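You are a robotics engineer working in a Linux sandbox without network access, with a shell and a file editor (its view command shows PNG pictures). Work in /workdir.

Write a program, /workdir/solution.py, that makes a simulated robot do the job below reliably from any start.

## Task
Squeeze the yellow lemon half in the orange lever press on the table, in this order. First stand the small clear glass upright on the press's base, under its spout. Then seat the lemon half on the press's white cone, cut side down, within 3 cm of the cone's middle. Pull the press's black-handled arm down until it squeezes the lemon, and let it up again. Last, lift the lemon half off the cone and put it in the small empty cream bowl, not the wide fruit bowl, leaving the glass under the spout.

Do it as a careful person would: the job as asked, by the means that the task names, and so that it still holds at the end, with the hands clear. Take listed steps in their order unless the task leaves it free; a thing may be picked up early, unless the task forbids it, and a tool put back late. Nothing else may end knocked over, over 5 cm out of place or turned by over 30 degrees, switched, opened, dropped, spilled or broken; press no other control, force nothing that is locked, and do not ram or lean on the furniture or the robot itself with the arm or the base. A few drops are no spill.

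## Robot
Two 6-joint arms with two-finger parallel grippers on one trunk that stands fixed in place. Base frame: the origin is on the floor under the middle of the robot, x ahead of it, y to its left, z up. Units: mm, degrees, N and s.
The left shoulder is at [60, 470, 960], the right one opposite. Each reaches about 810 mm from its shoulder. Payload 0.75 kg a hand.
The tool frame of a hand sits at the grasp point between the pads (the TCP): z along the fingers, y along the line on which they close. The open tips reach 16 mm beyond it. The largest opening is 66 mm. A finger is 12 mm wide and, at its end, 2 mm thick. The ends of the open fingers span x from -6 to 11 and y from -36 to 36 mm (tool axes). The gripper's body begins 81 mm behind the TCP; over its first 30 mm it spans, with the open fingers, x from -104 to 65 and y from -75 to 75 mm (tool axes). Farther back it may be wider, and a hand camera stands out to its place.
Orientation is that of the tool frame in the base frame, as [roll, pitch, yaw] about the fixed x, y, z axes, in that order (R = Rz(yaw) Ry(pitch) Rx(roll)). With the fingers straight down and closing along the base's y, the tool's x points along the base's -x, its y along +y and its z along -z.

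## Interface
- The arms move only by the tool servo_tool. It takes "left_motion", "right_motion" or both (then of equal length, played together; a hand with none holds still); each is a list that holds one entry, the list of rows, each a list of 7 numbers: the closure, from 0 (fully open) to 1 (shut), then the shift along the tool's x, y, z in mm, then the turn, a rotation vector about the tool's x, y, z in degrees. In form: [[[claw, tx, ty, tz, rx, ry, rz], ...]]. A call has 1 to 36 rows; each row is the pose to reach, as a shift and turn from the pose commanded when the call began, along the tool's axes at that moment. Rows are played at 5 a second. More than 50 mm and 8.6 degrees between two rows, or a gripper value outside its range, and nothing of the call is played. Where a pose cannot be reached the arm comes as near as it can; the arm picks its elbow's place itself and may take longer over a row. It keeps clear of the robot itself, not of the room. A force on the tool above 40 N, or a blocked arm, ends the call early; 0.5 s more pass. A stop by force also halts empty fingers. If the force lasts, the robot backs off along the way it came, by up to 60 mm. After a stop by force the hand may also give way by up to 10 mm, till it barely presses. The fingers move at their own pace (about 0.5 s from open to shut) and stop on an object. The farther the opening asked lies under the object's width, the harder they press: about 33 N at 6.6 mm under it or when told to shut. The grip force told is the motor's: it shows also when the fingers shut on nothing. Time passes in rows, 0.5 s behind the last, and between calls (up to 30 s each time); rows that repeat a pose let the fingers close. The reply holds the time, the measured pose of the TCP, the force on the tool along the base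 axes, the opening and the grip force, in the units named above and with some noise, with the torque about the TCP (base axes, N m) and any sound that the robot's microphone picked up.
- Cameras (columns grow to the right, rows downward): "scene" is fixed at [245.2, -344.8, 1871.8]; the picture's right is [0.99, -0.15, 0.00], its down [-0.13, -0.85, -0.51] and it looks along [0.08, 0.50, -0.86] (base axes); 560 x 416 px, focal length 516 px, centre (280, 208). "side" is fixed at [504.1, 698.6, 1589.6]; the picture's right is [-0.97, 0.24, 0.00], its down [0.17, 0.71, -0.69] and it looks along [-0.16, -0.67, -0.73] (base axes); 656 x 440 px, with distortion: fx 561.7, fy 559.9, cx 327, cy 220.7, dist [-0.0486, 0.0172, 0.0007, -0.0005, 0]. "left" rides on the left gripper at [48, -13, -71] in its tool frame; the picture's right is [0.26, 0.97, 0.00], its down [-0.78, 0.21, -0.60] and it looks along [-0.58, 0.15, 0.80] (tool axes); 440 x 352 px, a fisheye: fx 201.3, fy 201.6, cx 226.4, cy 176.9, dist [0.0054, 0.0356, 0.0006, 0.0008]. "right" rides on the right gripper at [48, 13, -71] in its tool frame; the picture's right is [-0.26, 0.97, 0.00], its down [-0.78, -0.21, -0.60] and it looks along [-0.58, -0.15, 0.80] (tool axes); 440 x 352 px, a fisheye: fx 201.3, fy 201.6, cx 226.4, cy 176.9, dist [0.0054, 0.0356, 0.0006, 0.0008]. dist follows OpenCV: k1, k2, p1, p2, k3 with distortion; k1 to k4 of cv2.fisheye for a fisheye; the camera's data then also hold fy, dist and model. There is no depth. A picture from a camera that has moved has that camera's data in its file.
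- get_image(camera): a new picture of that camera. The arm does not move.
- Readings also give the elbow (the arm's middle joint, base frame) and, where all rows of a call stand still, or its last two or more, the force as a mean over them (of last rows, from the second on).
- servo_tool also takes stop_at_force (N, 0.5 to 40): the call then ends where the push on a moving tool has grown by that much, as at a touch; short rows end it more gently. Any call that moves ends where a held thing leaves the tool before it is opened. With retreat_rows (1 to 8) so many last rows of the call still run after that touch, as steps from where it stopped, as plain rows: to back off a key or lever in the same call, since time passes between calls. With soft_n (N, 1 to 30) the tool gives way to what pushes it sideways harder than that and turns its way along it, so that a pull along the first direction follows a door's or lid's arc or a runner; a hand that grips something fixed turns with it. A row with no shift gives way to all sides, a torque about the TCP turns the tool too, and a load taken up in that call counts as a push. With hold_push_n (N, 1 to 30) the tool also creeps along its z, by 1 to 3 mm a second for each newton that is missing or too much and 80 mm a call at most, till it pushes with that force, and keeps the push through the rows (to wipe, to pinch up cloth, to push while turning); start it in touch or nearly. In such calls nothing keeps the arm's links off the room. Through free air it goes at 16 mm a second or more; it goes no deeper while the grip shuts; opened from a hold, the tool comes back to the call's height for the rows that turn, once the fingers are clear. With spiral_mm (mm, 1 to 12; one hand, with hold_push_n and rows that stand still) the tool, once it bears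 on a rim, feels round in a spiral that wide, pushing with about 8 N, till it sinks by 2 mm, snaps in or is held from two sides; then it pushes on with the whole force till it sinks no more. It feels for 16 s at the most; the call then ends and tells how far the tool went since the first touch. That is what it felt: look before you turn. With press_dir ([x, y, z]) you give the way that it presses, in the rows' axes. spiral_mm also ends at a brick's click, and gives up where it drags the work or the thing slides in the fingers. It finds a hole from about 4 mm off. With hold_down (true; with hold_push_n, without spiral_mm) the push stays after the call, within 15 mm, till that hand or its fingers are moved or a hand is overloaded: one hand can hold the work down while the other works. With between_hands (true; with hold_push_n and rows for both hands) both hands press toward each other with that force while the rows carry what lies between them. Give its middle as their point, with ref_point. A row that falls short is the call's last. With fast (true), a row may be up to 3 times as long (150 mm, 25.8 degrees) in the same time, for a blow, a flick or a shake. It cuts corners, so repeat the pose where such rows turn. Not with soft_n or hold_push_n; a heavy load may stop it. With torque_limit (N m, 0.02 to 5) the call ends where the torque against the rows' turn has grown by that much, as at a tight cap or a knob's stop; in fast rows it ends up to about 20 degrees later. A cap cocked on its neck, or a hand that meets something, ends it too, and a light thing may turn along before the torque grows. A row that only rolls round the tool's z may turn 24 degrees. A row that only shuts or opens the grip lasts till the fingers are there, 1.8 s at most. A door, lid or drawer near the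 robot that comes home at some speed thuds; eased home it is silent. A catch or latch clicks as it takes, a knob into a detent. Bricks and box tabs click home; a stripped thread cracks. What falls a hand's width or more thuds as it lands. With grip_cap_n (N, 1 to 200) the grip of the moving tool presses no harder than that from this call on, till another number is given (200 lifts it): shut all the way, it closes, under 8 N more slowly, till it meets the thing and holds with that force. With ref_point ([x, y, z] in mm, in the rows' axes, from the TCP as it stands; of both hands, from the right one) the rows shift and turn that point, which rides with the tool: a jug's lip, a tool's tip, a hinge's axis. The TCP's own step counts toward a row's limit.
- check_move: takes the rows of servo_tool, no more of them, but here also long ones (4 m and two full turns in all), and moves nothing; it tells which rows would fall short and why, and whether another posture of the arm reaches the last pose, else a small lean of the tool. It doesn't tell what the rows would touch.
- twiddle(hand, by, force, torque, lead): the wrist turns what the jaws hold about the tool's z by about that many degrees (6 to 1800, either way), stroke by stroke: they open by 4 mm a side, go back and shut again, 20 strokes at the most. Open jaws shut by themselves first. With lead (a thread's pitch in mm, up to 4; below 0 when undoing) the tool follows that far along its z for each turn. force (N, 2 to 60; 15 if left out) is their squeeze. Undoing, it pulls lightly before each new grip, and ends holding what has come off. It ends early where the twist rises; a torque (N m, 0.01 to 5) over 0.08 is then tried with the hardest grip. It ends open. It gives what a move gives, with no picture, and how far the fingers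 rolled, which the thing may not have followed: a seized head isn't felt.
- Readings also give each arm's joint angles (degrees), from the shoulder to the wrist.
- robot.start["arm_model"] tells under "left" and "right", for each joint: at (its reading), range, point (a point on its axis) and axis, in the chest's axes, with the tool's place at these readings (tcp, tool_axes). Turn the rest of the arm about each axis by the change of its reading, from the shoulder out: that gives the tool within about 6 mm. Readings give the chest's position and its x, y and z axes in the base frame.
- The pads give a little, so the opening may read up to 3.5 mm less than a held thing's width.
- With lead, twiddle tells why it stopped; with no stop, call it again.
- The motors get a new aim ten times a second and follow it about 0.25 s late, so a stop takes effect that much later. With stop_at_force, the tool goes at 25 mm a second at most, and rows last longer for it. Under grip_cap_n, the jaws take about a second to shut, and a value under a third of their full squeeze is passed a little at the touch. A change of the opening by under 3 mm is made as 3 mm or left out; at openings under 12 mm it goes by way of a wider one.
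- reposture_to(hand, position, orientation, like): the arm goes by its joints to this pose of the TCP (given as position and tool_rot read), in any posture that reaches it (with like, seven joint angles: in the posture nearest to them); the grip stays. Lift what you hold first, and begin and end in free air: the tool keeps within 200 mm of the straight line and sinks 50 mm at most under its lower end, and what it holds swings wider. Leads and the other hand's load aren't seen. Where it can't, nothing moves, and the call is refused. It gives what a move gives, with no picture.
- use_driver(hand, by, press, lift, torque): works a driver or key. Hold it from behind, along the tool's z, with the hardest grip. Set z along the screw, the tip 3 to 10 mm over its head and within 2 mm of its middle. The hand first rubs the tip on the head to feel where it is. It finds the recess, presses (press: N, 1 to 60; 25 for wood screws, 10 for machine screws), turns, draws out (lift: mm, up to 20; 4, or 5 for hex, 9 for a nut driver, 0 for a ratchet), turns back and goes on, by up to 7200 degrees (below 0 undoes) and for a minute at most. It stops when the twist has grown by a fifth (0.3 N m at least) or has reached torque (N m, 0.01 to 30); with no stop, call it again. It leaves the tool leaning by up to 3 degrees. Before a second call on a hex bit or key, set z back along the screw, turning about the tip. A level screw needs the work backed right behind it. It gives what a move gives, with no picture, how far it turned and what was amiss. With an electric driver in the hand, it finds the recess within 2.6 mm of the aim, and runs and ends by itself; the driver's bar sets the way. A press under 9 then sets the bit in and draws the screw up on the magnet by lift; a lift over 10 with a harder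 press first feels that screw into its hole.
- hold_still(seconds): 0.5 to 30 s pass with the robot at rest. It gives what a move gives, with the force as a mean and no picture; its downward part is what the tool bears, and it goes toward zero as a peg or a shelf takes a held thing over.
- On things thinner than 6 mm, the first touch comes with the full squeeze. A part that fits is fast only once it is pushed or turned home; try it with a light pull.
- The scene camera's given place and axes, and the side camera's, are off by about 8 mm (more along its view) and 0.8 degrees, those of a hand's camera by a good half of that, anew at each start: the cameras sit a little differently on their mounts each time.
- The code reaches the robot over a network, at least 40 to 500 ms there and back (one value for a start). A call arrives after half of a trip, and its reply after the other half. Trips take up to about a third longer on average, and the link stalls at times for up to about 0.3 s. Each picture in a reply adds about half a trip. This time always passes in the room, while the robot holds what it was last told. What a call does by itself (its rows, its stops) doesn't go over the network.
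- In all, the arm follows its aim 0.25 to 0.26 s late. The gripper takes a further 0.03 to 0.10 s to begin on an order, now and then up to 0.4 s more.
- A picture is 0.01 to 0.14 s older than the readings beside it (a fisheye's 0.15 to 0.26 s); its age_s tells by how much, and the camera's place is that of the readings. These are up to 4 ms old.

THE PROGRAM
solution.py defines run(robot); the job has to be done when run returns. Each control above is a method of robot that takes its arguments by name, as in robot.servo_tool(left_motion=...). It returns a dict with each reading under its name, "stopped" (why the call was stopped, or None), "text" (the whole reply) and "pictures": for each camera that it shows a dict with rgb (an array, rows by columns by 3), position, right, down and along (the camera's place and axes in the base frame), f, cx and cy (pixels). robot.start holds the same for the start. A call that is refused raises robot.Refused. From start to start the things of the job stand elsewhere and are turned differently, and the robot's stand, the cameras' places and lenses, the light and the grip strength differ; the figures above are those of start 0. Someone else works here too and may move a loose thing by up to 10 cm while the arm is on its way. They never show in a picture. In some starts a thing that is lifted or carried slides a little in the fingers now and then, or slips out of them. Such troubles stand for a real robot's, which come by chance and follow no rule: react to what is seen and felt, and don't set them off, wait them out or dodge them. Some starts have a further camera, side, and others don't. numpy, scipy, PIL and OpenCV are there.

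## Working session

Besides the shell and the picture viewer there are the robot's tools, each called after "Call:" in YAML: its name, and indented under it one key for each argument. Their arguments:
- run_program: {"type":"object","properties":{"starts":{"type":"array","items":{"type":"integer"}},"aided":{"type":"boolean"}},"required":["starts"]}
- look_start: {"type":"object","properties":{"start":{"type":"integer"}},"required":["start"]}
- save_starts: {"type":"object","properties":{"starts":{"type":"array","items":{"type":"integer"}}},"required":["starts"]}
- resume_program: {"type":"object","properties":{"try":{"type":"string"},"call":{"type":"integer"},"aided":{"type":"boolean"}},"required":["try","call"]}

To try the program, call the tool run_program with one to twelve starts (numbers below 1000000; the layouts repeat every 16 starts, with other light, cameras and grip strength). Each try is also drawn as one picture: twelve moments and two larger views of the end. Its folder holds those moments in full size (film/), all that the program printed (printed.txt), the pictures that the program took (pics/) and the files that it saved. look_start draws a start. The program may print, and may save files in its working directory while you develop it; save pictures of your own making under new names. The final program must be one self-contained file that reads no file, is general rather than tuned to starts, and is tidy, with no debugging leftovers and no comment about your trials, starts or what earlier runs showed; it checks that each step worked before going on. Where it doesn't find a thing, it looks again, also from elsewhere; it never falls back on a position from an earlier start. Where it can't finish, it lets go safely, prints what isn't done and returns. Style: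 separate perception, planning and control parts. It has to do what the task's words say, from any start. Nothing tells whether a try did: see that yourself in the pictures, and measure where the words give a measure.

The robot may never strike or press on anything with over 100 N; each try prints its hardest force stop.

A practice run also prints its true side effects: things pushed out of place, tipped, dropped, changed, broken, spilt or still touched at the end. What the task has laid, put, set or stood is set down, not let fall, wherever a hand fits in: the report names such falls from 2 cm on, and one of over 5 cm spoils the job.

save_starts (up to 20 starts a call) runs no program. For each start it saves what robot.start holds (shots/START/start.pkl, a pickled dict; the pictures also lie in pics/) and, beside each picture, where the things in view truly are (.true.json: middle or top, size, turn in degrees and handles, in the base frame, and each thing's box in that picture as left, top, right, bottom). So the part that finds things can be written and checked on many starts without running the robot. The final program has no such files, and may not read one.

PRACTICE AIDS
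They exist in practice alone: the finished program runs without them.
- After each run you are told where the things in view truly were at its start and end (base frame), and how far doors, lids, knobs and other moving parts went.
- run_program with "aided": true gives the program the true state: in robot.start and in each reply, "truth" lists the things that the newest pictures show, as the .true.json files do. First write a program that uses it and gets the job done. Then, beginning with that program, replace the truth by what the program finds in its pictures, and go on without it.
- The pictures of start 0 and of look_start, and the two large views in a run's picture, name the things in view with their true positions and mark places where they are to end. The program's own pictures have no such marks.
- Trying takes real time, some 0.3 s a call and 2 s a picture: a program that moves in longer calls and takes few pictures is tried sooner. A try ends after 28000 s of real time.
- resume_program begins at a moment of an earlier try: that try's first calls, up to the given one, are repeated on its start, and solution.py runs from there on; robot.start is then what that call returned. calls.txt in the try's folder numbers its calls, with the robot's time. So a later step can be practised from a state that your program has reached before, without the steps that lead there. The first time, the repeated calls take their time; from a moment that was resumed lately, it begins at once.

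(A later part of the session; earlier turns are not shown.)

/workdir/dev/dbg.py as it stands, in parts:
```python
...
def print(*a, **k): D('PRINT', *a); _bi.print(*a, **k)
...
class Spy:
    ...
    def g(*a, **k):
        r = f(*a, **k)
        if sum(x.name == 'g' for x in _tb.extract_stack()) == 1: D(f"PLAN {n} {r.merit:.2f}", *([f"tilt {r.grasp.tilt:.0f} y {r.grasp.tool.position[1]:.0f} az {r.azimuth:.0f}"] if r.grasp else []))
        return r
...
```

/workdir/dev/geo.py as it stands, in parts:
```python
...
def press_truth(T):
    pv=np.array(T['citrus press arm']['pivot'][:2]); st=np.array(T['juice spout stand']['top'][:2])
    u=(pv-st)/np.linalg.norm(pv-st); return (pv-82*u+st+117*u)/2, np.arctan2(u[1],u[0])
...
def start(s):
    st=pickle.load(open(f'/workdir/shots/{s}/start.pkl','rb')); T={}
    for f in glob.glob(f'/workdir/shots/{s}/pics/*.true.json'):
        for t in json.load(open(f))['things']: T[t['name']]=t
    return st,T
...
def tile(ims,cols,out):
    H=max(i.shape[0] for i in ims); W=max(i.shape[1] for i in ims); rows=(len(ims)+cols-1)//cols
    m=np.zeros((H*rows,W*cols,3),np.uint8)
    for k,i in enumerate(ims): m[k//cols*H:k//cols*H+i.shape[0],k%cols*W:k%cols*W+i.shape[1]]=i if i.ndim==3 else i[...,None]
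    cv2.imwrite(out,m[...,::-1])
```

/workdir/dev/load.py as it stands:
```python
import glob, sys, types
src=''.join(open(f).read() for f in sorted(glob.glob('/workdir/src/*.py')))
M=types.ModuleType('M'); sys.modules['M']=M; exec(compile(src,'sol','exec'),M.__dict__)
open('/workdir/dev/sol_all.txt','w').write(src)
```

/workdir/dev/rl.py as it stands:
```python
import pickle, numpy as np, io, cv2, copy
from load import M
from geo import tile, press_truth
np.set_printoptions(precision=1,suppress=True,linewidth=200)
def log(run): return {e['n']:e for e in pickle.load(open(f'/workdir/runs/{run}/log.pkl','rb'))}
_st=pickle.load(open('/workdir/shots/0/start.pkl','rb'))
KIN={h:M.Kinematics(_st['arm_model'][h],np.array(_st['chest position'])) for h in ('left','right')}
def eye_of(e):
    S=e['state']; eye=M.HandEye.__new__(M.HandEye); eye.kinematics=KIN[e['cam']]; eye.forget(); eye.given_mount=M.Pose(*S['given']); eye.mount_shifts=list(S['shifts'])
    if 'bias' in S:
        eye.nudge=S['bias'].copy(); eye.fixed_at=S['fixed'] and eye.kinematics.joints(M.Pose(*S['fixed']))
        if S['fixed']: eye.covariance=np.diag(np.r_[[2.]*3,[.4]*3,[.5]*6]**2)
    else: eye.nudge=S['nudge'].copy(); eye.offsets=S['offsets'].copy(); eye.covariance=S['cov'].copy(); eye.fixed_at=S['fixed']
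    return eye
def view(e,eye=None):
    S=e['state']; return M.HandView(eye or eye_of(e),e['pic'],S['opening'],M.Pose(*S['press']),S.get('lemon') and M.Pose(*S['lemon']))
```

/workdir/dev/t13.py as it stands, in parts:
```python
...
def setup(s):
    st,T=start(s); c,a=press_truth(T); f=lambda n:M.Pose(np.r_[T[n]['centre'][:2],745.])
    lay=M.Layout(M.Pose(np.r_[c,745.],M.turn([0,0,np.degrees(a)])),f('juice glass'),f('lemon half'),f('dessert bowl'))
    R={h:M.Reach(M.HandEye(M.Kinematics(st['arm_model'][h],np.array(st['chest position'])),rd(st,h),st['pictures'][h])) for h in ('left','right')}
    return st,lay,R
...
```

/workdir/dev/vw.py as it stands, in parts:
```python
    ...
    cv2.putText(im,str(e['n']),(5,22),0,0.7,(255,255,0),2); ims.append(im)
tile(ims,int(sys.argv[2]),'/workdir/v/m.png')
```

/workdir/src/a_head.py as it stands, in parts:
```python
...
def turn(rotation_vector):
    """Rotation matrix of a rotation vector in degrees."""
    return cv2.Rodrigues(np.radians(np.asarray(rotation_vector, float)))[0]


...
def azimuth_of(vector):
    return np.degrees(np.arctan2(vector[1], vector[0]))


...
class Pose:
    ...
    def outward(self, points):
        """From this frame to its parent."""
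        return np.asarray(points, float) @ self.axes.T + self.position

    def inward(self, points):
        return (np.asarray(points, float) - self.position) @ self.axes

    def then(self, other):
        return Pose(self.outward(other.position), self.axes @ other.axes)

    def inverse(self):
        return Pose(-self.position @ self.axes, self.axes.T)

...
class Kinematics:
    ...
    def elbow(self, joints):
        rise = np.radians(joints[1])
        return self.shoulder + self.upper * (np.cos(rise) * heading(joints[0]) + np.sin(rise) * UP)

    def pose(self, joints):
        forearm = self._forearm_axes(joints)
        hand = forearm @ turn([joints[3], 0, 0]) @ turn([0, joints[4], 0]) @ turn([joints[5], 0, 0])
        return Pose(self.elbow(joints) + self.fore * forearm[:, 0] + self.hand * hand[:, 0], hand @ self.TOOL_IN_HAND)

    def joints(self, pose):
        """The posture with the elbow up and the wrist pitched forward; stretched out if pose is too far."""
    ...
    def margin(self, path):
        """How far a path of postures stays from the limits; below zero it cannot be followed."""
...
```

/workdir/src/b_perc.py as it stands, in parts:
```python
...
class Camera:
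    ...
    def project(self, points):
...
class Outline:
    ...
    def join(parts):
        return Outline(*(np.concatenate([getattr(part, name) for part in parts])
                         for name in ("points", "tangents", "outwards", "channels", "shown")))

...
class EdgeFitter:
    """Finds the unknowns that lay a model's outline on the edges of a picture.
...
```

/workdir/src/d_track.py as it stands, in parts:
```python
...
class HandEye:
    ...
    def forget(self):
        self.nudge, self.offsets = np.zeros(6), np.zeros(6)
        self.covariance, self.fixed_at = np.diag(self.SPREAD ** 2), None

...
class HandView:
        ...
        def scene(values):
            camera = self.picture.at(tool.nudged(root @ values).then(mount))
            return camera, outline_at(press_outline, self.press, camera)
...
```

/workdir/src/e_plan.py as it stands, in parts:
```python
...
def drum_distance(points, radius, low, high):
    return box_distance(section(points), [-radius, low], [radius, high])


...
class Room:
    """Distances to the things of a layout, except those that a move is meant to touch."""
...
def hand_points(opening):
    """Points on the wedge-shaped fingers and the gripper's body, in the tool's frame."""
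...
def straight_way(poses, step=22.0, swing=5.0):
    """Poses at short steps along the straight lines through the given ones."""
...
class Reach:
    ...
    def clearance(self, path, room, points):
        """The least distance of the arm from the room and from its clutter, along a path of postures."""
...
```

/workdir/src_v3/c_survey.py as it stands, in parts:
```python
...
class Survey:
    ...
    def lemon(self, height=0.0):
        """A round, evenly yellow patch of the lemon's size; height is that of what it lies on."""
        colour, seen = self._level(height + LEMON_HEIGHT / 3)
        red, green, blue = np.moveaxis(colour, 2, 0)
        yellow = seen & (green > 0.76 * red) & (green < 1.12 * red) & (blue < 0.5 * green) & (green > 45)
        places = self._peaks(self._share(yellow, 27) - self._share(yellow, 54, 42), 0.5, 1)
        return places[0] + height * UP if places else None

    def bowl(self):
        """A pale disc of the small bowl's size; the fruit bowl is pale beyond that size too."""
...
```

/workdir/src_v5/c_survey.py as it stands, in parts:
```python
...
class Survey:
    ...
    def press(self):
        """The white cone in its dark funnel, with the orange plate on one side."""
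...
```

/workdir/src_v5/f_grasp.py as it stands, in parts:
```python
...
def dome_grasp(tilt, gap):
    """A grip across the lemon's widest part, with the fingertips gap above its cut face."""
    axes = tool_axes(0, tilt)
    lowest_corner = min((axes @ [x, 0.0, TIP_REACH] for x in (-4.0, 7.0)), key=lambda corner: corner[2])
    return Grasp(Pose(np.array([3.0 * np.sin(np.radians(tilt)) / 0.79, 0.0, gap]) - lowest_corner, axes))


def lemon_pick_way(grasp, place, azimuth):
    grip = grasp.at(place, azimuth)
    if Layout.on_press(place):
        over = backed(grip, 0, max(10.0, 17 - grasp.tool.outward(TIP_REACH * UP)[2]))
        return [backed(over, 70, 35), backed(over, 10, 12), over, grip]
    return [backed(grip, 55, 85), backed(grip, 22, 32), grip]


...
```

```bash
cd /workdir/dev; cat vw.py; cat > rv.py <<'EOF'
# replay a run through the present HandEye and draw the press fits: rv.py RUN cols scale n...
import sys; from rl import *
rec=[]; rf=M.EdgeFitter.refine
def rf2(s,v,exact=False):
    f=rf(s,v,exact); c,o=s.scene(f.values); rec.append((c.project(o.points),f)); return f
M.EdgeFitter.refine=rf2
run,cols,k=sys.argv[1],int(sys.argv[2]),float(sys.argv[3]); ns=list(map(int,sys.argv[4:])); L=log(run); eyes={}; ims=[]
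for e in [e for e in L.values() if e['kind']=='pic' and 'state' in e and e['n']<=max(ns)]:
    if e['cam'] not in eyes: eyes[e['cam']]=eye_of(e); eyes[e['cam']].forget()
    v=view(e,eyes[e['cam']])
    if e['n'] in ns:
        im=cv2.resize(e['pic']['rgb'],None,fx=k,fy=k,interpolation=cv2.INTER_CUBIC); px,f=rec[-1]
        for p,s,m in zip(px,f.shown,f.matched):
            if s: cv2.circle(im,tuple(np.round(((p+.5)*k-.5)*16).astype(int)),24,(0,255,0) if m else (255,0,255),-1,cv2.LINE_AA,4)
        cv2.putText(im,str(e['n']),(4,16),0,.6,(255,255,255),1); ims.append(im)
tile(ims,cols,'/workdir/v/m.png')
EOF
python3 rv.py 014_start11 3 1.4 6 8 17 19 21 63; sed -n 1,50p ../runs/014_start11/dbg.txt | cut -c1-250
```

```text
import pickle, sys, numpy as np, cv2
sys.path.insert(0,'/workdir/dev')
from geo import tile
run=sys.argv[1]; L=pickle.load(open(f'/workdir/runs/{run}/log.pkl','rb')); want=[int(x) for x in sys.argv[4:]]; k=float(sys.argv[3]); ims=[]
for e in L:
    if e['kind']!='pic' or (want and e['n'] not in want): continue
    im=cv2.resize(np.asarray(e['pic']['rgb']),None,fx=k,fy=k,interpolation=cv2.INTER_CUBIC)
    for uv,sh,ma,_ in e.get('fits',[]):
        for p,s,m in zip((uv+0.5)*k-0.5,sh,ma):
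            if s: cv2.circle(im,tuple(np.round(p*16).astype(int)),int(13*k),(0,255,0) if m else (255,0,255),-1,cv2.LINE_AA,4)
    if e['cam'] in('left','right'): im=np.ascontiguousarray(im[::-1,::-1])
    cv2.putText(im,str(e['n']),(5,22),0,0.7,(255,255,0),2); ims.append(im)
tile(ims,int(sys.argv[2]),'/workdir/v/m.png')
STEP look_around
  #1 picture scene
  #2 t=5.5 l overlook.travel r13 p=[366.4, 248.9, 1034.9] F=[0.6, -0.8, 7.0] w=66.1 gf=0.1  
  #3 view press=True 103/112 bias=[14.8 18.3 -4.1  3.4 -1.2 -0.2] mount=[ 0.3  2.5 -3.7] tool=[ 380.9  266.9 1030.8]
     locate glass 0/0 shift=[0. 0. 0.] -> None | true [487.0, -121.0, 790.0] tilt 0
     locate lemon 29/32 shift=[ 5.3  1.3 -0.1] -> [431.3 -15.7 745. ] | true [417.0, -28.0, 763.0] tilt 0 err [ 0.6 -1.1  0. ]
     locate bowl 48/48 shift=[-1.8 -1.3  0.7] -> [475.9 273.9 745. ] | true [464.0, 261.0, 771.0] tilt 0 err [-2.2 -0.4 -0.3]
END look_around True press [553.9 113.1 745. ] glass [ 501. -107.  745.] lemon [431.3 -15.7 745. ] bowl [475.9 273.9 745. ]
STEP stand_glass
PLAN plan_glass_pick 0.37 tilt 46 y 32 az -40
PLAN plan_glass_pick 0.43 tilt 38 y -32 az 0
  #4 t=15.7 l park.travel r13 p=[299.1, 469.1, 1158.2] F=[0.3, -1.0, -9.3] w=66.1 gf=0.0  
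  #5 t=20.0 r overlook.travel r18 p=[318.1, -167.6, 1033.1] F=[1.9, 0.5, 7.2] w=66.1 gf=0.2  
  #6 view press=True 86/87 bias=[17.6 20.6 -3.  -3.6 -5.3  2.9] mount=[-6.5 -5.3 -1.3] tool=[ 335.9 -147.1 1030. ]
PLAN plan_glass_pick 0.43 tilt 38 y -32 az 0
  #7 t=29.7 r _come_near.travel r12 p=[411.3, -159.9, 911.8] F=[2.3, 3.2, 6.1] w=66.1 gf=0.1  
  #8 view press=False 0/5 bias=[17.6 20.6 -3.  -3.6 -5.3  2.9] mount=[-6.6 -5.3 -1.3] tool=[ 428.7 -139.3  908.6]
     locate glass 53/76 shift=[ 13.  -15.8  -6.2] -> [ 514.  -122.8  745. ] | true [487.0, -121.0, 790.0] tilt 0 err [ 13.6 -15.    0. ]
  #9 t=31.7 r _come_near.open_to r3 p=[411.7, -160.0, 911.4] F=[0.1, 2.2, 6.8] w=30.0 gf=0.0  
  #10 t=33.7 r _come_near.move r7 p=[482.1, -178.0, 869.2] F=[-12.1, -10.1, 3.5] w=30.0 gf=0.0  
  #11 view press=False 6/6 bias=[17.6 20.6  3.1 -3.6 -5.3  2.9] mount=[-6.6 -5.3 -1.3] tool=[ 499.7 -157.   872.3]
     locate glass 34/60 shift=[3.1 3.8 1.1] -> [ 517.1 -119.   745. ] | true [487.0, -121.0, 790.0] tilt 0 err [ 16.6 -11.2   0. ]
PLAN plan_glass_carry 0.40 tilt 38 y -32 az 30
  #12 t=36.9 r carry_glass.move r7 p=[497.7, -170.8, 824.1] F=[-13.1, -10.6, 5.3] w=30.0 gf=0.0  
  #13 t=39.3 r carry_glass.grip r6 p=[498.8, -170.4, 824.4] F=[-11.4, -10.6, 3.5] w=6.5 gf=24.7  
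  #14 t=41.6 r carry_glass.move r8 p=[498.4, -172.4, 875.8] F=[-0.2, -1.8, -11.5] w=6.5 gf=24.9  
  #15 view press=False 0/2 bias=[17.6 20.6  2.  -3.6 -5.3  2.9] mount=[-6.6 -5.3 -1.3] tool=[ 515.9 -151.7  877.8] G[489.0, -124.0, 843.0]/1
  #16 t=47.1 r carry_glass.move r23 p=[385.3, 58.4, 873.3] F=[-10.6, -22.7, -0.9] w=6.1 gf=23.4  
  #17 view press=True 33/42 bias=[17.9 28.4 -0.6 -2.2 -5.2  4.8] mount=[-6.6 -5.3 -1.3] tool=[403.3  86.8 872.7] G[358.0, 100.0, 837.0]/4
  #18 t=49.0 r carry_glass.move r3 p=[384.8, 54.2, 859.0] F=[2.7, 4.8, 4.1] w=6.1 gf=23.6  
  #19 view press=True 31/33 bias=[17.9 29.2  0.2 -1.9 -5.3  5.1] mount=[-6.6 -5.3 -1.3] tool=[402.8  82.9 858.2] G[358.0, 96.0, 822.0]/4
  #20 t=51.7 r carry_glass.move r7 p=[424.8, 51.9, 857.7] F=[-13.7, -22.8, 0.1] w=6.1 gf=23.4  
  #21 view press=True 33/34 bias=[17.9 28.5 -1.3 -2.3 -5.2  4.6] mount=[-6.6 -5.3 -1.3] tool=[442.6  80.2 856.1] G[399.0, 93.0, 821.0]/4
  #22 t=54.2 r _stand_glass.move r6 p=[425.7, 51.2, 844.6] F=[2.4, 5.1, 5.6] w=6.1 gf=23.8  
  #23 t=55.0 r _stand_glass.relax r1 p=[425.9, 51.1, 844.6] F=[3.3, 5.3, -3.7] w=5.7 gf=23.4  
  #24 t=56.5 r _stand_glass.open_to r3 p=[425.9, 51.2, 844.9] F=[3.5, 5.2, -3.0] w=16.7 gf=0.1  
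  #25 t=58.7 r _stand_glass.move r8 p=[395.5, 31.3, 896.8] F=[11.5, 20.0, -4.1] w=16.7 gf=0.1  
  #26 t=60.6 r _stand_glass.open_to r3 p=[395.0, 30.4, 897.0] F=[8.0, 13.7, -5.7] w=66.1 gf=0.1  
  #27 t=62.0 r carry_glass.move r4 p=[360.2, 9.6, 923.1] F=[8.1, 15.2, -4.7] w=66.1 gf=0.0  
  #28 view press=True 78/82 bias=[ 9.8 29.7  0.7 -2.2 -4.9  5.1] mount=[-6.5 -5.3 -1.3] tool=[370.   38.9 923.2]
     locate glass 64/77 shift=[-11.8  -3.3  -1.2] -> [422.9 108.7 760.5] | true [402.0, 93.0, 806.0] tilt 0 err [ 7.1  2.4 -0.5]
END stand_glass True press [553.9 113.1 745. ] glass [422.9 108.7 760.5] lemon [431.3 -15.7 745. ] bowl [475.9 273.9 745. ]
STEP seat_lemon
PLAN plan_lemon_pick 0.62 tilt 44 y 0 az 10
  #29 t=68.8 r park.travel r23 p=[301.6, -465.7, 1162.3] F=[12.4, 1.1, 9.6] w=66.1 gf=0.1  
PLAN plan_lemon_pick 0.62 tilt 44 y 0 az 10
  #30 t=75.9 l _come_near.travel r28 p=[360.1, -42.8, 848.8] F=[1.0, -4.8, 4.4] w=66.1 gf=0.1  
  #31 view press=True 40/44 bias=[13.9 12.9  2.4  2.3 -3.3 -0.4] mount=[ 0.3  2.5 -3.6] tool=[373.3 -29.8 850.6]
     locate lemon 55/55 shift=[-5.   0.4  0.1] -> [426.3 -15.3 745. ] | true [417.0, -28.0, 763.0] tilt 0 err [-4.4 -0.7  0. ]
  #32 t=78.6 l _come_near.move r6 p=[388.5, -30.3, 792.5] F=[-10.2, 22.3, 5.0] w=66.1 gf=0.0  
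```

View /workdir/v/m.png

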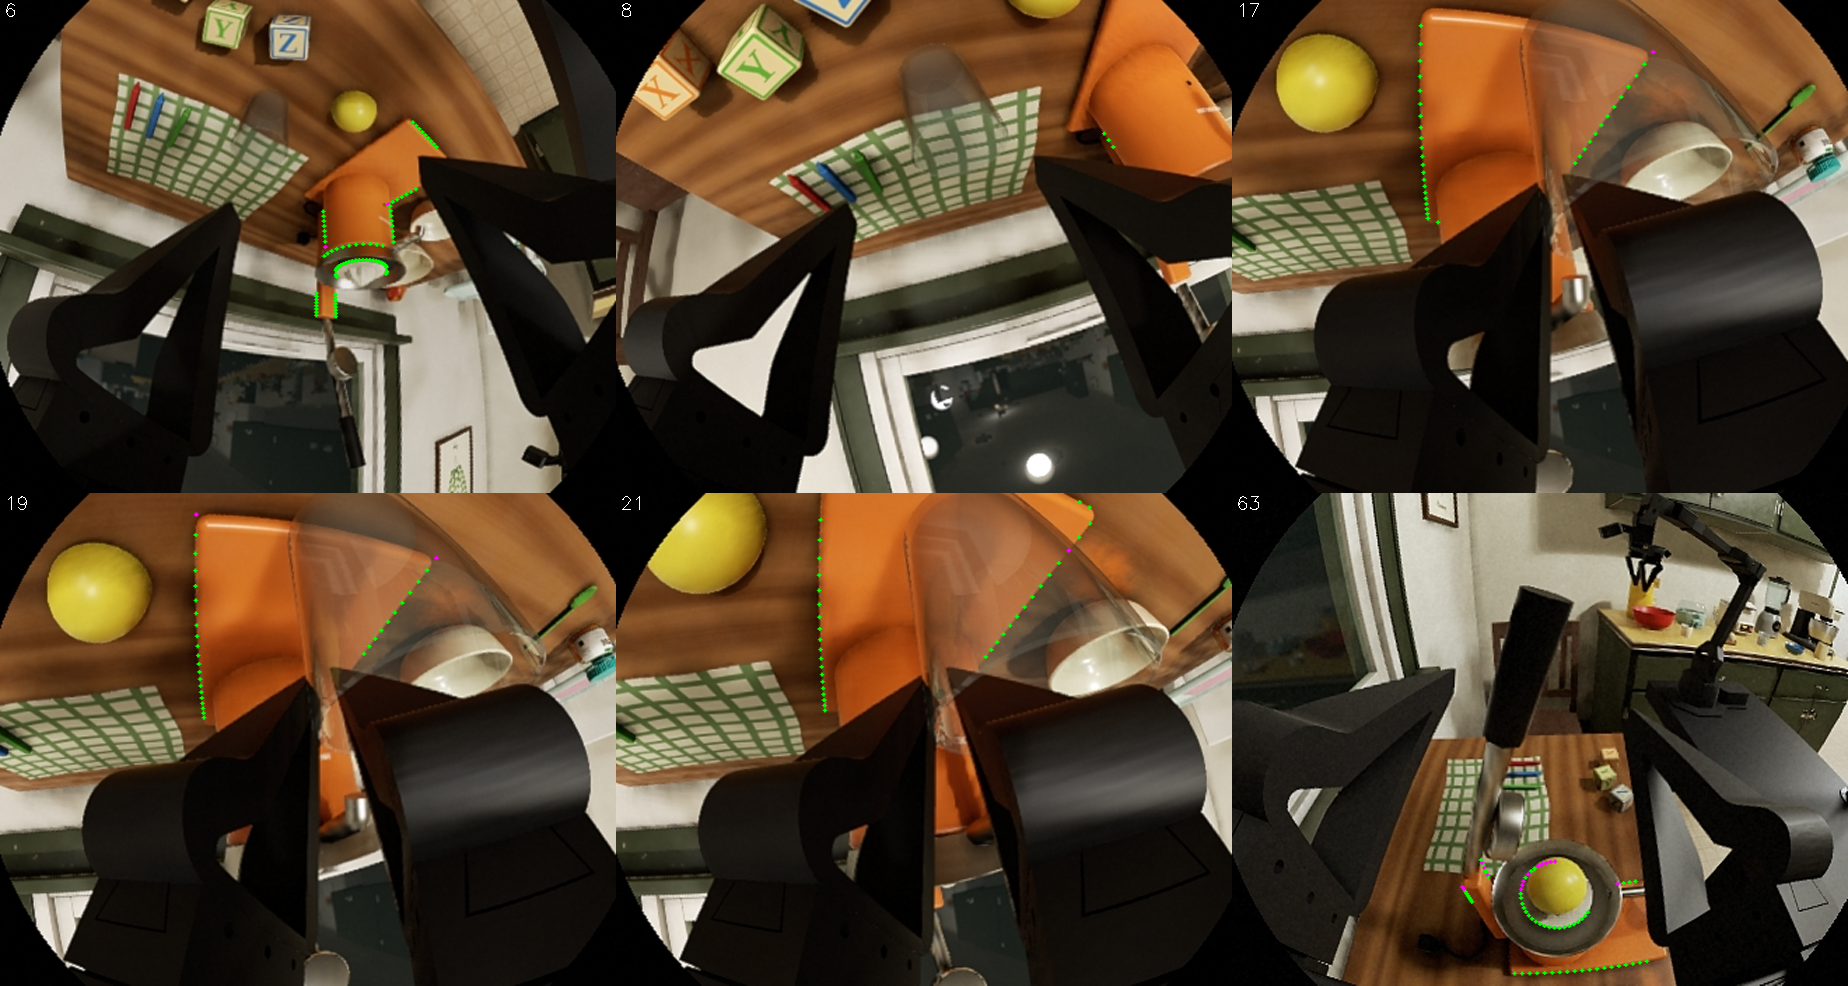

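```bash
cd /workdir/dev; python3 - <<'EOF'
from geo import *
st,T=start(11)
for k,v in T.items(): print(k,{a:b for a,b in v.items() if a not in('name','box')})
EOF
python3 t13.py 0 1 2 3 4 5 6 7 8 9 10 11 12 13 14 15
```

```text
juice glass {'centre': [487.0, -121.0, 790.0], 'size': [68.0, 66.0, 90.0], 'yaw': -175.0, 'tilt': 0, 'foot_top_z': [745.0, 835.0]}
juice spout stand {'top': [423.0, 100.0, 760.0], 'size': [80.0, 80.0], 'yaw': -90.0}
lemon half {'centre': [417.0, -28.0, 763.0], 'size': [62.0, 62.0, 36.0], 'yaw': -17.0, 'tilt': 0, 'foot_top_z': [745.0, 781.0]}
citrus press {'centre': [501.0, 100.0, 858.0], 'size': [144.0, 262.0, 226.0], 'yaw': -90.0, 'tilt': 0, 'foot_top_z': [745.0, 971.0]}
citrus press arm {'centre': [578.0, 100.0, 1098.0], 'handles': [[557.0, 100.0, 1178.0]], 'moves': 'turns', 'axis': [0.0, -1.0, 0.0], 'pivot': [622.0, 100.0, 976.0], 'now': -0.0, 'shut_open': [0.0, 78.0]}
dessert bowl {'centre': [464.0, 261.0, 771.0], 'size': [120.0, 117.0, 51.0], 'yaw': 75.0, 'tilt': 0, 'foot_top_z': [745.0, 796.0]}
carrot baby food jar lid {'centre': [380.0, 510.0, 808.0], 'size': [49.0, 49.0, 12.0], 'yaw': -90.0, 'tilt': 0, 'foot_top_z': [802.0, 814.0]}
carrot baby food jar {'centre': [380.0, 510.0, 778.0], 'size': [58.0, 58.0, 66.0], 'yaw': -90.0, 'tilt': 0, 'foot_top_z': [745.0, 811.0]}
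toddler spoon {'centre': [380.0, 400.0, 748.0], 'size': [25.0, 125.0, 7.0], 'yaw': 102.0, 'tilt': 0, 'foot_top_z': [745.0, 752.0]}
letter block {'centre': [380.0, -290.0, 765.0], 'size': [40.0, 40.0, 40.0], 'yaw': 90.0, 'tilt': 0, 'foot_top_z': [745.0, 785.0]}
0 l 0.77 t46 s1 az0>0 z860 [5.6s] | lemon 0.35 t44 az-95>0 (0.86) | lever 0.99 [6.8s] | off 0.83 t40 az0 bowl 0.83 t5 drop 17.5 [8.9s]
1 l 0.77 t46 s-1 az-10>-10 z860 [4.5s] | lemon 0.94 t52 az-90>-10 (0.94) | lever 0.97 [5.7s] | off 0.85 t40 az0 bowl 0.85 t5 drop 17.5 [7.5s]
2 l 0.77 t46 s1 az20>20 z860 [5.3s] | lemon 0.95 t52 az-125>-10 (0.95) | lever 0.68 [6.4s] | off 0.85 t40 az5 bowl 0.85 t5 drop 17.5 [7.8s]
3 l 0.77 t46 s1 az20>20 z860 [5.0s] | lemon 0.94 t52 az-95>-10 (0.94) | lever 0.78 [6.2s] | off 0.85 t40 az0 bowl 0.85 t5 drop 17.5 [7.9s]
4 l 0.77 t46 s1 az10>10 z860 [4.8s] | lemon 0.92 t56 az-80>-60 (0.95) | lever 0.95 [5.8s] | off 0.85 t40 az-5 bowl 0.85 t5 drop 17.5 [7.5s]
5 l 0.77 t46 s1 az0>0 z860 [3.7s] | lemon 0.92 t52 az-95>-10 (0.93) | lever 0.93 [4.4s] | off 0.85 t40 az0 bowl 0.85 t5 drop 17.5 [5.9s]
6 r 0.77 t46 s-1 az-10>-10 z860 [4.3s] | lemon 0.93 t48 az-90>-20 (0.94) | lever 0.95 [5.1s] | off 0.85 t40 az0 bowl 0.85 t5 drop 17.5 [6.8s]
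7 l 0.77 t46 s1 az30>30 z860 [6.4s] | lemon 0.40 t44 az-75>0 (0.88) | lever 0.98 [7.6s] | off 0.85 t40 az0 bowl 0.85 t5 drop 17.5 [9.9s]
8 l 0.77 t46 s1 az10>10 z860 [5.8s] | lemon 0.86 t52 az-75>-10 (0.94) | lever 0.97 [6.9s] | off 0.85 t40 az0 bowl 0.85 t5 drop 17.5 [8.7s]
9 l 0.75 t46 s1 az-20>0 z860 [2.7s] | lemon 0.55 t48 az-75>-20 (0.96) | lever 0.93 [3.8s] | off 0.85 t40 az0 bowl 0.85 t5 drop 17.5 [5.3s]
10 l 0.76 t46 s1 az-10>0 z860 [4.1s] | lemon 0.95 t52 az-100>-10 (0.95) | lever 0.71 [5.1s] | off 0.85 t40 az5 bowl 0.85 t5 drop 17.5 [6.6s]
11 l 0.36 t46 s1 az-40>30 z882 r 0.42 t38 s-1 az-10>30 z882 [6.2s] | lemon 0.55 t44 az5>0 (0.87) | lever 0.93 [7.2s] | off 0.83 t40 az0 bowl 0.83 t5 drop 17.5 [8.6s]
12 l 0.49 t38 s-1 az-50>-90 z860 [6.3s] | lemon 0.80 t48 az10>-20 (0.96) | lever 0.93 [7.3s] | off 0.85 t40 az0 bowl 0.85 t5 drop 17.5 [9.0s]
13 l 0.77 t46 s1 az20>20 z860 [5.2s] | lemon 0.94 t48 az-90>-10 (0.94) | lever 0.97 [6.4s] | off 0.85 t40 az0 bowl 0.85 t5 drop 17.5 [8.4s]
14 l 0.77 t46 s1 az20>20 z860 [5.5s] | lemon 0.94 t52 az-120>0 (0.94) | lever 0.66 [6.9s] | off 0.85 t40 az-10 bowl 0.85 t5 drop 17.5 [8.8s]
15 l 0.77 t46 s1 az0>0 z860 [5.3s] | lemon 0.88 t44 az-90>0 (0.88) | lever 0.97 [6.7s] | off 0.85 t40 az0 bowl 0.85 t5 drop 17.5 [8.6s]
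```

```bash
cd /workdir/dev; cat > t28.py <<'EOF'
from t13 import *
def parts(r,way,room,pts):
    path=[r.joints(p) for p in M.straight_way(way,30.,12.)]; m=r.kinematics.margin(path)
    best=(1e9,'')
    names=['table','platform','plate','body','funnel','cone','spout','post','lever','glass','lemon','bowl']
    for n in names:
        if n in room.ignore: continue
        rm=M.Room(room.layout,[x for x in names if x!=n]); best=min(best,(r.clearance(path,rm,pts)[0],n))
    return m,best
for s in range(16):
    st,lay,R=setup(s); print(s,'lemon in press frame',lay.press.inward(lay.lemon.position)[:2],'glass',lay.press.inward(lay.glass.position)[:2],'bowl',lay.press.inward(lay.bowl.position)[:2],'press',lay.press.position[:2],'yaw',round(M.azimuth_of(lay.press.axes[:,0])))
for s in map(int,sys.argv[1:]):
    st,lay,R=setup(s); lay.glass=lay.stand; room=M.Room(lay,("lemon","table","cone")); pts=M.hand_points(66.)
    for h in R:
      for tilt in (52,44,28,4):
        o=[]
        for az in range(-135,136,15):
            m,(c,n)=parts(R[h],M.lemon_pick_way(M.dome_grasp(tilt,1.5),lay.lemon,az),room,pts)
            if m>0 and c>-5: o.append(f'{az}:m{m:.0f},{n[:5]}{c:.0f}')
        print(s,h[0],tilt,' '.join(o))
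EOF
python3 t28.py 0 7 9 11
```

```text
0 lemon in press frame [-203. -157.] glass [ -72. -198.] bowl [-88. 158.] press [490. 100.] yaw 0
1 lemon in press frame [-233. -182.] glass [ -59. -134.] bowl [-155.  171.] press [540. 150.] yaw 0
2 lemon in press frame [-319. -114.] glass [-133. -150.] bowl [-178.  187.] press [603. 151.] yaw 4
3 lemon in press frame [-263. -109.] glass [-123. -127.] bowl [-187.  186.] press [557. 124.] yaw -2
4 lemon in press frame [-204. -190.] glass [-101. -147.] bowl [-202.  156.] press [528. 104.] yaw -3
5 lemon in press frame [-256. -284.] glass [ -77. -163.] bowl [-90. 164.] press [540. 100.] yaw 0
6 lemon in press frame [-213. -243.] glass [ -28. -239.] bowl [-129.  176.] press [513.  56.] yaw -1
7 lemon in press frame [-195. -156.] glass [ -82. -171.] bowl [-151.  164.] press [490. 200.] yaw 0
8 lemon in press frame [-201. -183.] glass [ -99. -173.] bowl [-100.  165.] press [540. 150.] yaw 0
9 lemon in press frame [-227.  -76.] glass [ -67. -201.] bowl [-207.  190.] press [540. 100.] yaw 0
10 lemon in press frame [-285.  -96.] glass [-147. -211.] bowl [-105.  201.] press [600. 145.] yaw 6
11 lemon in press frame [-123. -128.] glass [ -53. -221.] bowl [-76. 161.] press [540. 100.] yaw 0
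12 lemon in press frame [-169. -125.] glass [ -73. -183.] bowl [-214.  173.] press [540. 100.] yaw 0
13 lemon in press frame [-254. -121.] glass [ -77. -150.] bowl [-104.  163.] press [540. 150.] yaw 0
14 lemon in press frame [-275. -166.] glass [-150. -194.] bowl [-233.  136.] press [600. 246.] yaw -10
15 lemon in press frame [-249.  -63.] glass [ -53. -215.] bowl [-180.  158.] press [540. 150.] yaw 0
0 l 52 -75:m4,platf-2
0 l 44 -90:m9,glass3
0 l 28 -135:m22,glass14 -120:m28,glass16 -105:m26,glass13 -90:m17,glass25 -75:m11,platf10 -60:m10,platf2 -45:m16,platf-2
0 l 4 -135:m13,platf18 -120:m14,platf17 -105:m15,platf21 -90:m15,platf28 -75:m15,platf23 -60:m15,platf22 -45:m15,platf25 -30:m15,platf22 -15:m14,platf23 0:m13,platf29 15:m12,platf23 30:m4,platf22
0 r 52 90:m8,platf27 105:m16,platf41 120:m21,platf57 135:m23,plate57
0 r 44 75:m6,platf3 90:m16,platf27 105:m25,platf39 120:m27,platf53 135:m28,plate56
0 r 28 -75:m4,platf10 -60:m15,platf2 -45:m25,platf-2 45:m1,platf-2 90:m9,platf27 105:m18,platf35 120:m28,platf41 135:m38,platf50
0 r 4 -135:m1,platf18 -90:m9,platf28 -75:m18,platf23 -60:m28,platf22 -45:m34,platf25 -30:m38,platf22 -15:m38,platf23 0:m37,platf29 15:m35,platf23 30:m34,platf22 45:m34,platf25 60:m34,platf22 75:m34,platf23 90:m34,platf28 105:m35,platf21 120:m36,platf17 135:m38,platf18
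7 l 52 -75:m1,platf5
7 l 44 -90:m15,glass3 -75:m5,glass8
7 l 28 -135:m40,glass11 -120:m30,glass14 -105:m20,glass11 -90:m10,glass19 -75:m1,platf18 -45:m2,platf5 -30:m11,platf-4 0:m31,platf-2 30:m30,platf-4 45:m21,platf5 60:m9,platf8
7 l 4 -135:m38,platf25 -120:m38,platf23 -105:m38,platf27 -90:m37,platf36 -75:m36,platf31 -60:m36,platf29 -45:m36,platf33 -30:m37,platf29 -15:m38,platf30 0:m38,platf35 15:m38,platf30 30:m34,platf29 45:m30,glass31 60:m27,platf29 75:m19,glass29 90:m9,platf36 105:m0,platf27 135:m1,platf25
7 r 52 75:m5,platf5 90:m17,platf35 105:m27,platf49 120:m30,plate61 135:m17,plate56
7 r 44 90:m10,platf35 105:m23,platf47 120:m34,plate60 135:m22,plate55
7 r 28 0:m26,platf-2 30:m23,platf-4 45:m14,platf5 60:m9,platf8 75:m10,platf18 90:m16,platf35 105:m25,platf43 120:m30,platf48 135:m24,plate51
7 r 4 -45:m0,platf33 -30:m9,platf29 -15:m16,platf30 0:m17,platf35 15:m17,platf30 30:m18,platf29 45:m18,glass31 60:m18,platf29 75:m18,glass29 90:m18,platf36 105:m18,platf27 120:m17,platf23 135:m17,platf25
9 l 52 -90:m15,glass1 -75:m4,plate9
9 l 44 -90:m15,glass1 -75:m4,plate11 -45:m5,platf1
9 l 28 -105:m23,glass-5 -90:m13,glass1 -75:m4,plate14 -60:m1,plate17 -45:m5,platf19 -30:m13,platf11 -15:m23,platf9 0:m33,platf11 15:m34,platf9 30:m24,platf11 45:m12,platf19
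9 l 4 -135:m32,glass16 -120:m32,glass12 -105:m32,plate19 -90:m33,plate11 -75:m33,plate12 -60:m33,plate12 -45:m33,plate16 -30:m33,glass13 -15:m32,glass11 0:m32,glass21 15:m32,glass13 30:m28,glass13 45:m24,glass13 60:m19,glass13 75:m15,plate13 90:m10,glass10 105:m1,plate11 135:m1,plate21
9 r 52 75:m7,plate21 90:m19,plate16 105:m28,plate12 120:m31,plate2 135:m18,plate1
9 r 44 45:m5,platf1 75:m1,plate21 90:m12,plate16 105:m24,plate11 120:m35,plate5 135:m23,plate5
9 r 28 -30:m7,platf11 -15:m21,platf9 0:m29,platf11 15:m30,platf9 30:m20,platf11 45:m11,platf19 60:m7,plate25 75:m9,plate18 90:m16,plate14 105:m26,plate10 120:m32,plate10 135:m25,plate12
9 r 4 -45:m8,plate16 -30:m14,glass13 -15:m20,glass11 0:m20,glass21 15:m21,glass13 30:m21,glass13 45:m21,glass13 60:m22,glass13 75:m22,plate13 90:m21,glass10 105:m21,plate11 120:m20,plate14 135:m20,plate21
11 l 52 -30:m14,plate1 -15:m27,plate1 0:m15,plate5
11 l 44 -30:m10,plate5 -15:m25,plate5 0:m18,plate7 15:m0,plate13
11 l 28 -60:m17,spout-4 -30:m24,glass5 -15:m23,plate11 0:m16,plate12 15:m3,plate16
11 l 4 
11 r 52 -30:m2,plate1 -15:m19,plate1 0:m32,plate5 15:m24,plate11 30:m14,plate22 45:m1,plate27 60:m4,plate33 75:m16,plate41 90:m26,plate49 105:m30,plate41 120:m17,plate33
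11 r 44 -30:m8,plate5 -15:m24,plate5 0:m33,plate7 15:m20,plate13 30:m7,plate21 75:m9,plate40 90:m22,plate49 105:m34,plate40 120:m21,plate32 135:m5,plate27
11 r 28 -30:m14,glass5 -15:m25,plate11 0:m31,plate12 15:m24,plate16 30:m15,plate19 45:m9,plate24 60:m10,plate32 75:m16,plate39 90:m25,plate48 105:m29,plate39 120:m23,plate32 135:m12,plate24
11 r 4 -45:m7,glass14 -30:m14,glass11 -15:m16,plate13 0:m16,plate13 15:m17,funne8 30:m17,funne-5 45:m17,funne-3 60:m17,funne-4 75:m17,funne5 90:m17,spout11 105:m16,glass11 120:m16,glass16 135:m13,glass7
```

```bash
cd /workdir/dev; sed -n 8,48p ../runs/014_start12/dbg.txt | cut -c1-220; cat > t29.py <<'EOF'
from rl import *
L=log('014_start12'); kin=KIN['left']
from scipy.spatial.transform import Rotation as Rot
st=pickle.load(open('/workdir/shots/12/start.pkl','rb'))
aim=M.Pose(np.array(st['left_position']),Rot.from_euler('xyz',st['left_tool_rot'],degrees=True).as_matrix())
eye=eye_of(L[3]); eye.forget()
for n,e in L.items():
    if n>27: break
    if e['kind']=='pic':
        if 'state' in e and n<27: v=view(e,eye); G=e['truth'].get('juice glass'); press=v.press; TP=press_truth(e['truth']) if 'citrus press arm' in e['truth'] else None
        continue
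    rows=e['args']['left_motion'][0]; P=[aim.then(M.Pose(np.array(r[1:4]),M.turn(r[4:]))) for r in rows]; aim=P[-1]
    if n==26:
        T=M.Pose(np.r_[TP[0],745.],M.turn([0,0,np.degrees(TP[1])])); g=M.Pose(press.then(T.inverse()).outward(np.r_[G['centre'][:2],760.5]))
        for p in P:
            q=kin.joints(p); t=eye.pose(q); pts=M.hand_points(66.); d=M.drum_distance(g.inward(t.outward(pts)),33,0,90.5)
            w=t.outward(-kin.hand*M.UP); lk=np.r_[np.linspace(t.outward(-135*M.UP),w,5),np.linspace(w,kin.elbow(q),12)]; dl=M.drum_distance(g.inward(lk),33,0,90.5)
            print(t.position,q,'hand',d.min().round(1),pts[d.argmin()],'links',dl.min().round(1),dl.argmin())
EOF
python3 t29.py
```

```text
END look_around True press [533.8  83.5 745. ] glass [ 465. -104.  745.] lemon [364.9 -41.6 745. ] bowl [320.  255.9 745. ]
STEP stand_glass
PLAN plan_glass_pick 0.54 tilt 38 y -32 az -60
PLAN plan_glass_pick 0.54 tilt 38 y -32 az -60
  #4 t=21.5 l _come_near.travel r15 p=[407.9, -43.8, 905.5] F=[-11.0, 18.2, 1.2] w=65.9 gf=0.0  
  #5 view press=True 21/21 bias=[ -3.5 -13.5  -5.3   0.4   0.2   0.9] mount=[-1.7 -5.7  8. ] tool=[404.  -56.9 899.6]
     locate glass 43/77 shift=[ 0.4  6.3 -0.9] -> [465.4 -97.7 745. ] | true [467.0, -83.0, 790.0] tilt 0 err [4.6 1.8 0. ]
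  #6 t=23.6 l _come_near.open_to r3 p=[407.4, -44.8, 905.8] F=[-8.0, 11.6, 1.6] w=29.9 gf=0.1  
  #7 t=25.3 l _come_near.move r6 p=[435.4, -84.4, 876.2] F=[-14.4, 22.8, 0.2] w=29.9 gf=0.0  
  #8 view press=False 0/0 bias=[ -3.5 -13.5  -4.3   0.4   0.2   0.9] mount=[-1.7 -5.7  8. ] tool=[431.3 -97.7 871.4]
     locate glass 42/76 shift=[ 0.5 -0.5 -1.1] -> [465.9 -98.3 745. ] | true [467.0, -83.0, 790.0] tilt 0 err [5.2 1.3 0. ]
PLAN plan_glass_carry 0.56 tilt 38 y -32 az -90
  #9 t=27.9 l carry_glass.move r7 p=[442.4, -98.5, 832.0] F=[-13.3, 22.6, 3.6] w=29.9 gf=0.1  
  #10 t=30.2 l carry_glass.grip r6 p=[442.3, -101.0, 833.8] F=[-7.7, 11.2, 2.9] w=5.8 gf=25.7  
  #11 t=31.8 l carry_glass.move r5 p=[441.7, -98.5, 861.9] F=[-0.5, -1.3, -10.7] w=5.8 gf=25.4  
  #12 view press=False 0/0 bias=[ -3.5 -13.5  -3.3   0.4   0.2   0.9] mount=[-1.7 -5.7  8. ] tool=[ 437.9 -111.4  858.1] G[467.0, -82.0, 818.0]/1
  #13 t=36.5 l carry_glass.move r20 p=[349.6, 107.6, 865.1] F=[13.0, -11.6, -8.2] w=5.4 gf=24.9  
  #14 view press=True 36/38 bias=[ -9.1 -15.6  -3.2   1.1   1.6   0.2] mount=[-1.7 -5.7  8. ] tool=[339.9  92.9 861.3] G[376.0, 111.0, 820.0]/0
  #15 t=38.0 l carry_glass.move r2 p=[353.8, 110.3, 861.1] F=[2.4, -2.5, 4.3] w=5.4 gf=25.2  
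  #16 view press=True 34/38 bias=[ -9.8 -15.4  -2.5   1.1   1.6   0.3] mount=[-1.7 -5.7  8. ] tool=[343.8  95.5 857.8] G[380.0, 112.0, 817.0]/1
  #17 t=40.5 l carry_glass.move r7 p=[389.5, 110.6, 857.2] F=[-13.3, 7.9, 0.5] w=5.4 gf=25.6  
  #18 view press=True 32/33 bias=[-10.7 -14.4  -2.3   1.    1.8   0.3] mount=[-1.7 -5.7  8. ] tool=[378.6  97.  854.3] G[416.0, 113.0, 813.0]/0
  #19 t=42.6 l _stand_glass.move r5 p=[392.9, 110.0, 850.3] F=[1.1, -0.8, 10.3] w=5.4 gf=25.0  
  #20 t=43.3 l _stand_glass.relax r1 p=[392.9, 110.0, 850.6] F=[-8.3, 3.7, -3.9] w=5.4 gf=25.1  
  #21 t=44.5 l _stand_glass.open_to r3 p=[393.2, 109.5, 851.2] F=[-6.9, 3.7, -4.3] w=17.6 gf=0.1  
  #22 t=46.5 l _stand_glass.move r7 p=[391.5, 143.4, 903.6] F=[13.4, -9.0, -7.1] w=17.6 gf=0.1  
  #23 t=48.0 l _stand_glass.open_to r3 p=[391.2, 144.4, 903.8] F=[12.7, -8.2, -4.6] w=65.9 gf=0.0  
  #24 t=49.4 l carry_glass.move r4 p=[391.1, 184.6, 930.0] F=[13.4, -8.4, -4.5] w=65.9 gf=0.2  
  #25 view press=True 48/53 bias=[ -9.7 -16.   -4.5   0.6   2.2   0.4] mount=[-1.6 -5.7  7.7] tool=[380.7 169.4 924.9]
     locate glass 67/76 shift=[ 3.7  4.2 -0.3] -> [412.6  92.9 760.5] | true [419.0, 111.0, 806.0] tilt 0 err [-0.2 -1.6 -0.5]
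END stand_glass True press [533.8  83.5 745. ] glass [412.6  92.9 760.5] lemon [364.9 -41.6 745. ] bowl [320.  255.9 745. ]
STEP seat_lemon
PLAN plan_lemon_pick 0.80 tilt 48 y 0 az 10
PLAN plan_lemon_pick 0.80 tilt 48 y 0 az 10
  #26 t=58.8 l _come_near.travel r32 p=[317.0, -32.5, 845.7] F=[1.4, -5.4, 4.1] w=65.9 gf=0.1  
  #27 view press=True 44/48 bias=[ -7.6 -19.4   4.3  -1.4  -2.5   0.8] mount=[-1.5 -5.7  7.3] tool=[309.6 -52.  849.6]
     locate lemon 54/54 shift=[-3.6 -2.   1.1] -> [361.3 -43.7 745. ] | true [371.0, -25.0, 763.0] tilt 0 err [-3.5 -2.2  0. ]
  #28 t=61.1 l _come_near.move r6 p=[342.1, -26.9, 788.3] F=[-7.3, 20.8, 5.4] w=65.9 gf=0.1  
  #29 view press=True 30/32 bias=[ -6.  -18.9   3.6  -1.5  -2.7   0.7] mount=[-1.5 -5.7  7.3] tool=[336.  -45.9 791.4]
     locate lemon 47/54 shift=[1.5 0.6 0.7] -> [362.9 -43.1 745. ] | true [371.0, -25.0, 763.0] tilt 0 err [-2.  -1.6  0. ]
  #30 t=63.8 l take_lemon.move r7 p=[363.8, -26.6, 760.3] F=[-8.1, 22.6, 8.8] w=65.5 gf=0.1  
[385.1 166.9 965.2] [-26.3  74.1 100.9 -48.   47.7  95. ] hand 106.3 [ 7. 33. 16.] links 253.1 0
[384.5 167.4 988.5] [-26.3  76.1  98.5 -45.3  50.7  90.8] hand 128.7 [ 7. 33. 16.] links 273.6 0
[ 383.   169.5 1011.4] [-26.3  78.1  96.2 -42.5  53.8  86.7] hand 151.4 [ 7. 33. 16.] links 295.2 0
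[380.9 164.2 999. ] [-27.6  76.2  95.3 -40.5  54.2  82.7] hand 136.5 [ 7. 33. 16.] links 283.0 0
[378.8 158.9 986.6] [-28.8  74.1  94.3 -38.6  54.8  78.8] hand 121.7 [ 7. 34. 16.] links 270.5 0
[375.  151.4 978.3] [-31.   72.4  92.4 -34.7  55.8  70.9] hand 110.6 [ 7. 35. 16.] links 261.5 0
[371.6 144.3 970.2] [-33.2  70.6  90.5 -30.8  56.8  63.1] hand 100.4 [ 7. 35. 16.] links 253.0 0
[368.5 137.5 962.5] [-35.4  68.9  88.6 -26.9  57.8  55.2] hand 91.2 [ 7. 35. 16.] links 244.9 0
[365.8 130.8 955. ] [-37.5  67.2  86.6 -23.   58.8  47.3] hand 83.0 [ 7. 35. 16.] links 237.5 0
[363.5 124.2 948. ] [-39.7  65.4  84.7 -19.1  59.8  39.4] hand 75.8 [ 7. 35. 16.] links 230.6 0
[361.6 117.6 941.3] [-41.9  63.7  82.8 -15.2  60.8  31.6] hand 69.5 [ 7. 35. 16.] links 224.4 0
[360.  110.9 935.2] [-44.1  62.   80.9 -11.3  61.8  23.7] hand 64.1 [ 7. 35. 16.] links 218.8 0
[358.6 104.  929.6] [-46.3  60.3  79.   -7.4  62.8  15.8] hand 59.6 [ 7. 35. 16.] links 214.0 0
[357.5  96.7 924.5] [-48.5  58.5  77.1  -3.5  63.8   8. ] hand 56.0 [ 7. 35. 16.] links 209.7 0
[356.5  89.2 920. ] [-50.6  56.8  75.2   0.4  64.8   0.1] hand 53.2 [ 7. 35. 16.] links 206.1 0
[355.5  81.1 916.2] [-52.8  55.1  73.3   4.3  65.8  -7.8] hand 51.1 [ 7. 33. 16.] links 203.3 0
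[354.5  72.7 912.9] [-55.   53.3  71.4   8.2  66.8 -15.6] hand 49.8 [ 7. 33. 16.] links 201.6 0
[353.4  63.6 910.4] [-57.2  51.6  69.4  12.1  67.9 -23.5] hand 49.2 [ 7. 33. 16.] links 201.2 0
[352.   54.1 908.5] [-59.4  49.9  67.5  16.   68.9 -31.4] hand 49.6 [ 7. 33. 16.] links 202.2 0
[350.1  43.9 907.3] [-61.6  48.1  65.6  19.9  69.9 -39.2] hand 51.3 [ 7. 35. 16.] links 204.8 0
[347.8  33.2 906.7] [-63.7  46.4  63.7  23.8  70.9 -47.1] hand 54.6 [ 7. 35. 16.] links 209.0 0
[344.9  21.9 906.9] [-65.9  44.7  61.8  27.7  71.9 -55. ] hand 59.9 [ 7. 35. 16.] links 214.8 0
[341.2  10.2 907.7] [-68.1  43.   59.9  31.6  72.9 -62.8] hand 67.4 [ 7. 35. 16.] links 222.3 0
[336.7  -2.1 909.1] [-70.3  41.2  58.   35.6  73.9 -70.7] hand 76.9 [-4. 35. 16.] links 231.2 0
[331.1 -14.7 911.2] [-72.5  39.5  56.1  39.5  74.9 -78.5] hand 88.0 [-4. 35. 16.] links 241.4 0
[324.5 -27.7 913.8] [-74.7  37.8  54.1  43.4  75.9 -86.4] hand 100.7 [-4. 35. 16.] links 253.0 0
[316.6 -40.9 917. ] [-76.8  36.1  52.2  47.3  76.9 -94.3] hand 114.8 [-4. 35. 16.] links 265.7 0
[312.1 -47.5 918.9] [-77.9  35.3  51.4  49.2  77.3 -98.3] hand 122.5 [-4. 35. 16.] links 272.5 0
[307.5 -54.2 920.8] [ -79.    34.3   50.3   51.2   77.9 -102.1] hand 130.3 [-4. 35. 16.] links 279.4 0
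[307.2 -53.3 881. ] [ -79.    31.4   52.8   52.1   74.8 -105.8] hand 116.4 [-4. 35. 16.] links 259.1 0
[306.7 -51.8 845.9] [ -79.    28.5   54.3   53.    72.1 -109.4] hand 113.6 [-4. 35. 16.] links 244.8 0
[306.7 -51.8 845.9] [ -79.    28.5   54.3   53.    72.1 -109.4] hand 113.6 [-4. 35. 16.] links 244.8 0
```

```bash
cd /workdir/dev; python3 - <<'EOF'
from rl import *
L=log('014_start12'); last=None
for n,e in L.items():
    if e['kind']=='pic' and 'juice glass' in e['fresh']:
        g=e['truth']['juice glass']; k=(g['centre'],g['yaw'],g['tilt'])
        if k!=last: print(n,e['read']['clock'],k)
        last=k
print([ (n,'juice glass' in e['fresh']) for n,e in L.items() if e['kind']=='pic'][:16])
print(L[26]['read']['text'])
EOF
ls ../runs/014_start12 ../runs/014_start12/film; cat ../runs/014_start12/printed.txt; sed -n 20,32p ../runs/014_start12/calls.txt | cut -c1-200; python3 vw.py 014_start12 3 1.2 25 27 29 33 35 37
```

```text
1 0.0 ([467.0, -83.0, 790.0], -83.0, 0)
12 31.8 ([467.0, -82.0, 818.0], -86.0, 1)
14 36.5 ([376.0, 111.0, 820.0], -116.0, 0)
16 38.0 ([380.0, 112.0, 817.0], -116.0, 1)
18 40.5 ([416.0, 113.0, 813.0], -116.0, 0)
25 49.4 ([419.0, 111.0, 806.0], -116.0, 0)
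27 58.8 ([419.0, 81.0, 806.0], -115.0, 0)
77 144.1 ([418.0, 82.0, 806.0], -115.0, 0)
[(1, True), (3, True), (5, True), (8, True), (12, True), (14, True), (16, True), (18, True), (25, True), (27, True), (29, True), (33, True), (35, True), (37, True), (39, True), (41, True)]
clock: 58.8
left_position: [317.0, -32.5, 845.7]
left_tool_rot: [-180.0, 49.9, -170.7]
left_wrist_force: [1.4, -5.4, 4.1]
left_ft_torque: [0.25, 0.05, 0.26]
left_grip_width: 65.9
left_grip_force: 0.1
left_joint angles: [78.6, 50.2, 0.0, 66.0, -53.4, 72.0, 109.3]
left_elbow: [112.9, 207.1, 1105.9]
right_position: [300.5, -469.6, 1157.8]
right_tool_rot: [-179.8, -0.4, -179.8]
right_wrist_force: [0.6, 0.0, -0.6]
right_ft_torque: [0.0, -0.01, 0.04]
right_grip_width: 65.9
right_grip_force: 0.1
right_joint angles: [0.3, -19.2, 0.0, 90.8, -0.2, 108.9, 0.0]
right_elbow: [16.9, -470.1, 1262.9]
left joints allow a turn about the tool's z of: [150.0, -60.0]
chest position: [0.0, -0.0, 959.9]
chest axes: [[1.0, 0.0, 0.0], [0.0, 1.0, 0.0], [0.0, 0.0, 1.0]]
../runs/014_start12:
calls.txt
dbg.txt
film
film.png
log.pkl
pics
printed.txt
solution.py

../runs/014_start12/film:
00_0s.png
01_22s.png
02_48s.png
03_73s.png
04_92s.png
05_114s.png
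06_144s.png
07_176s.png
08_210s.png
09_249s.png
10_315s.png
11_357s.png
cpu 61 calls 183
20 43.3 s servo_tool
21 44.5 s servo_tool
22 46.5 s servo_tool
23 48.0 s servo_tool
24 49.4 s servo_tool
25 49.4 s get_image
26 58.8 s servo_tool
27 58.8 s get_image
28 61.1 s servo_tool
29 61.2 s get_image
30 63.8 s servo_tool
31 65.9 s servo_tool
32 67.7 s servo_tool
```

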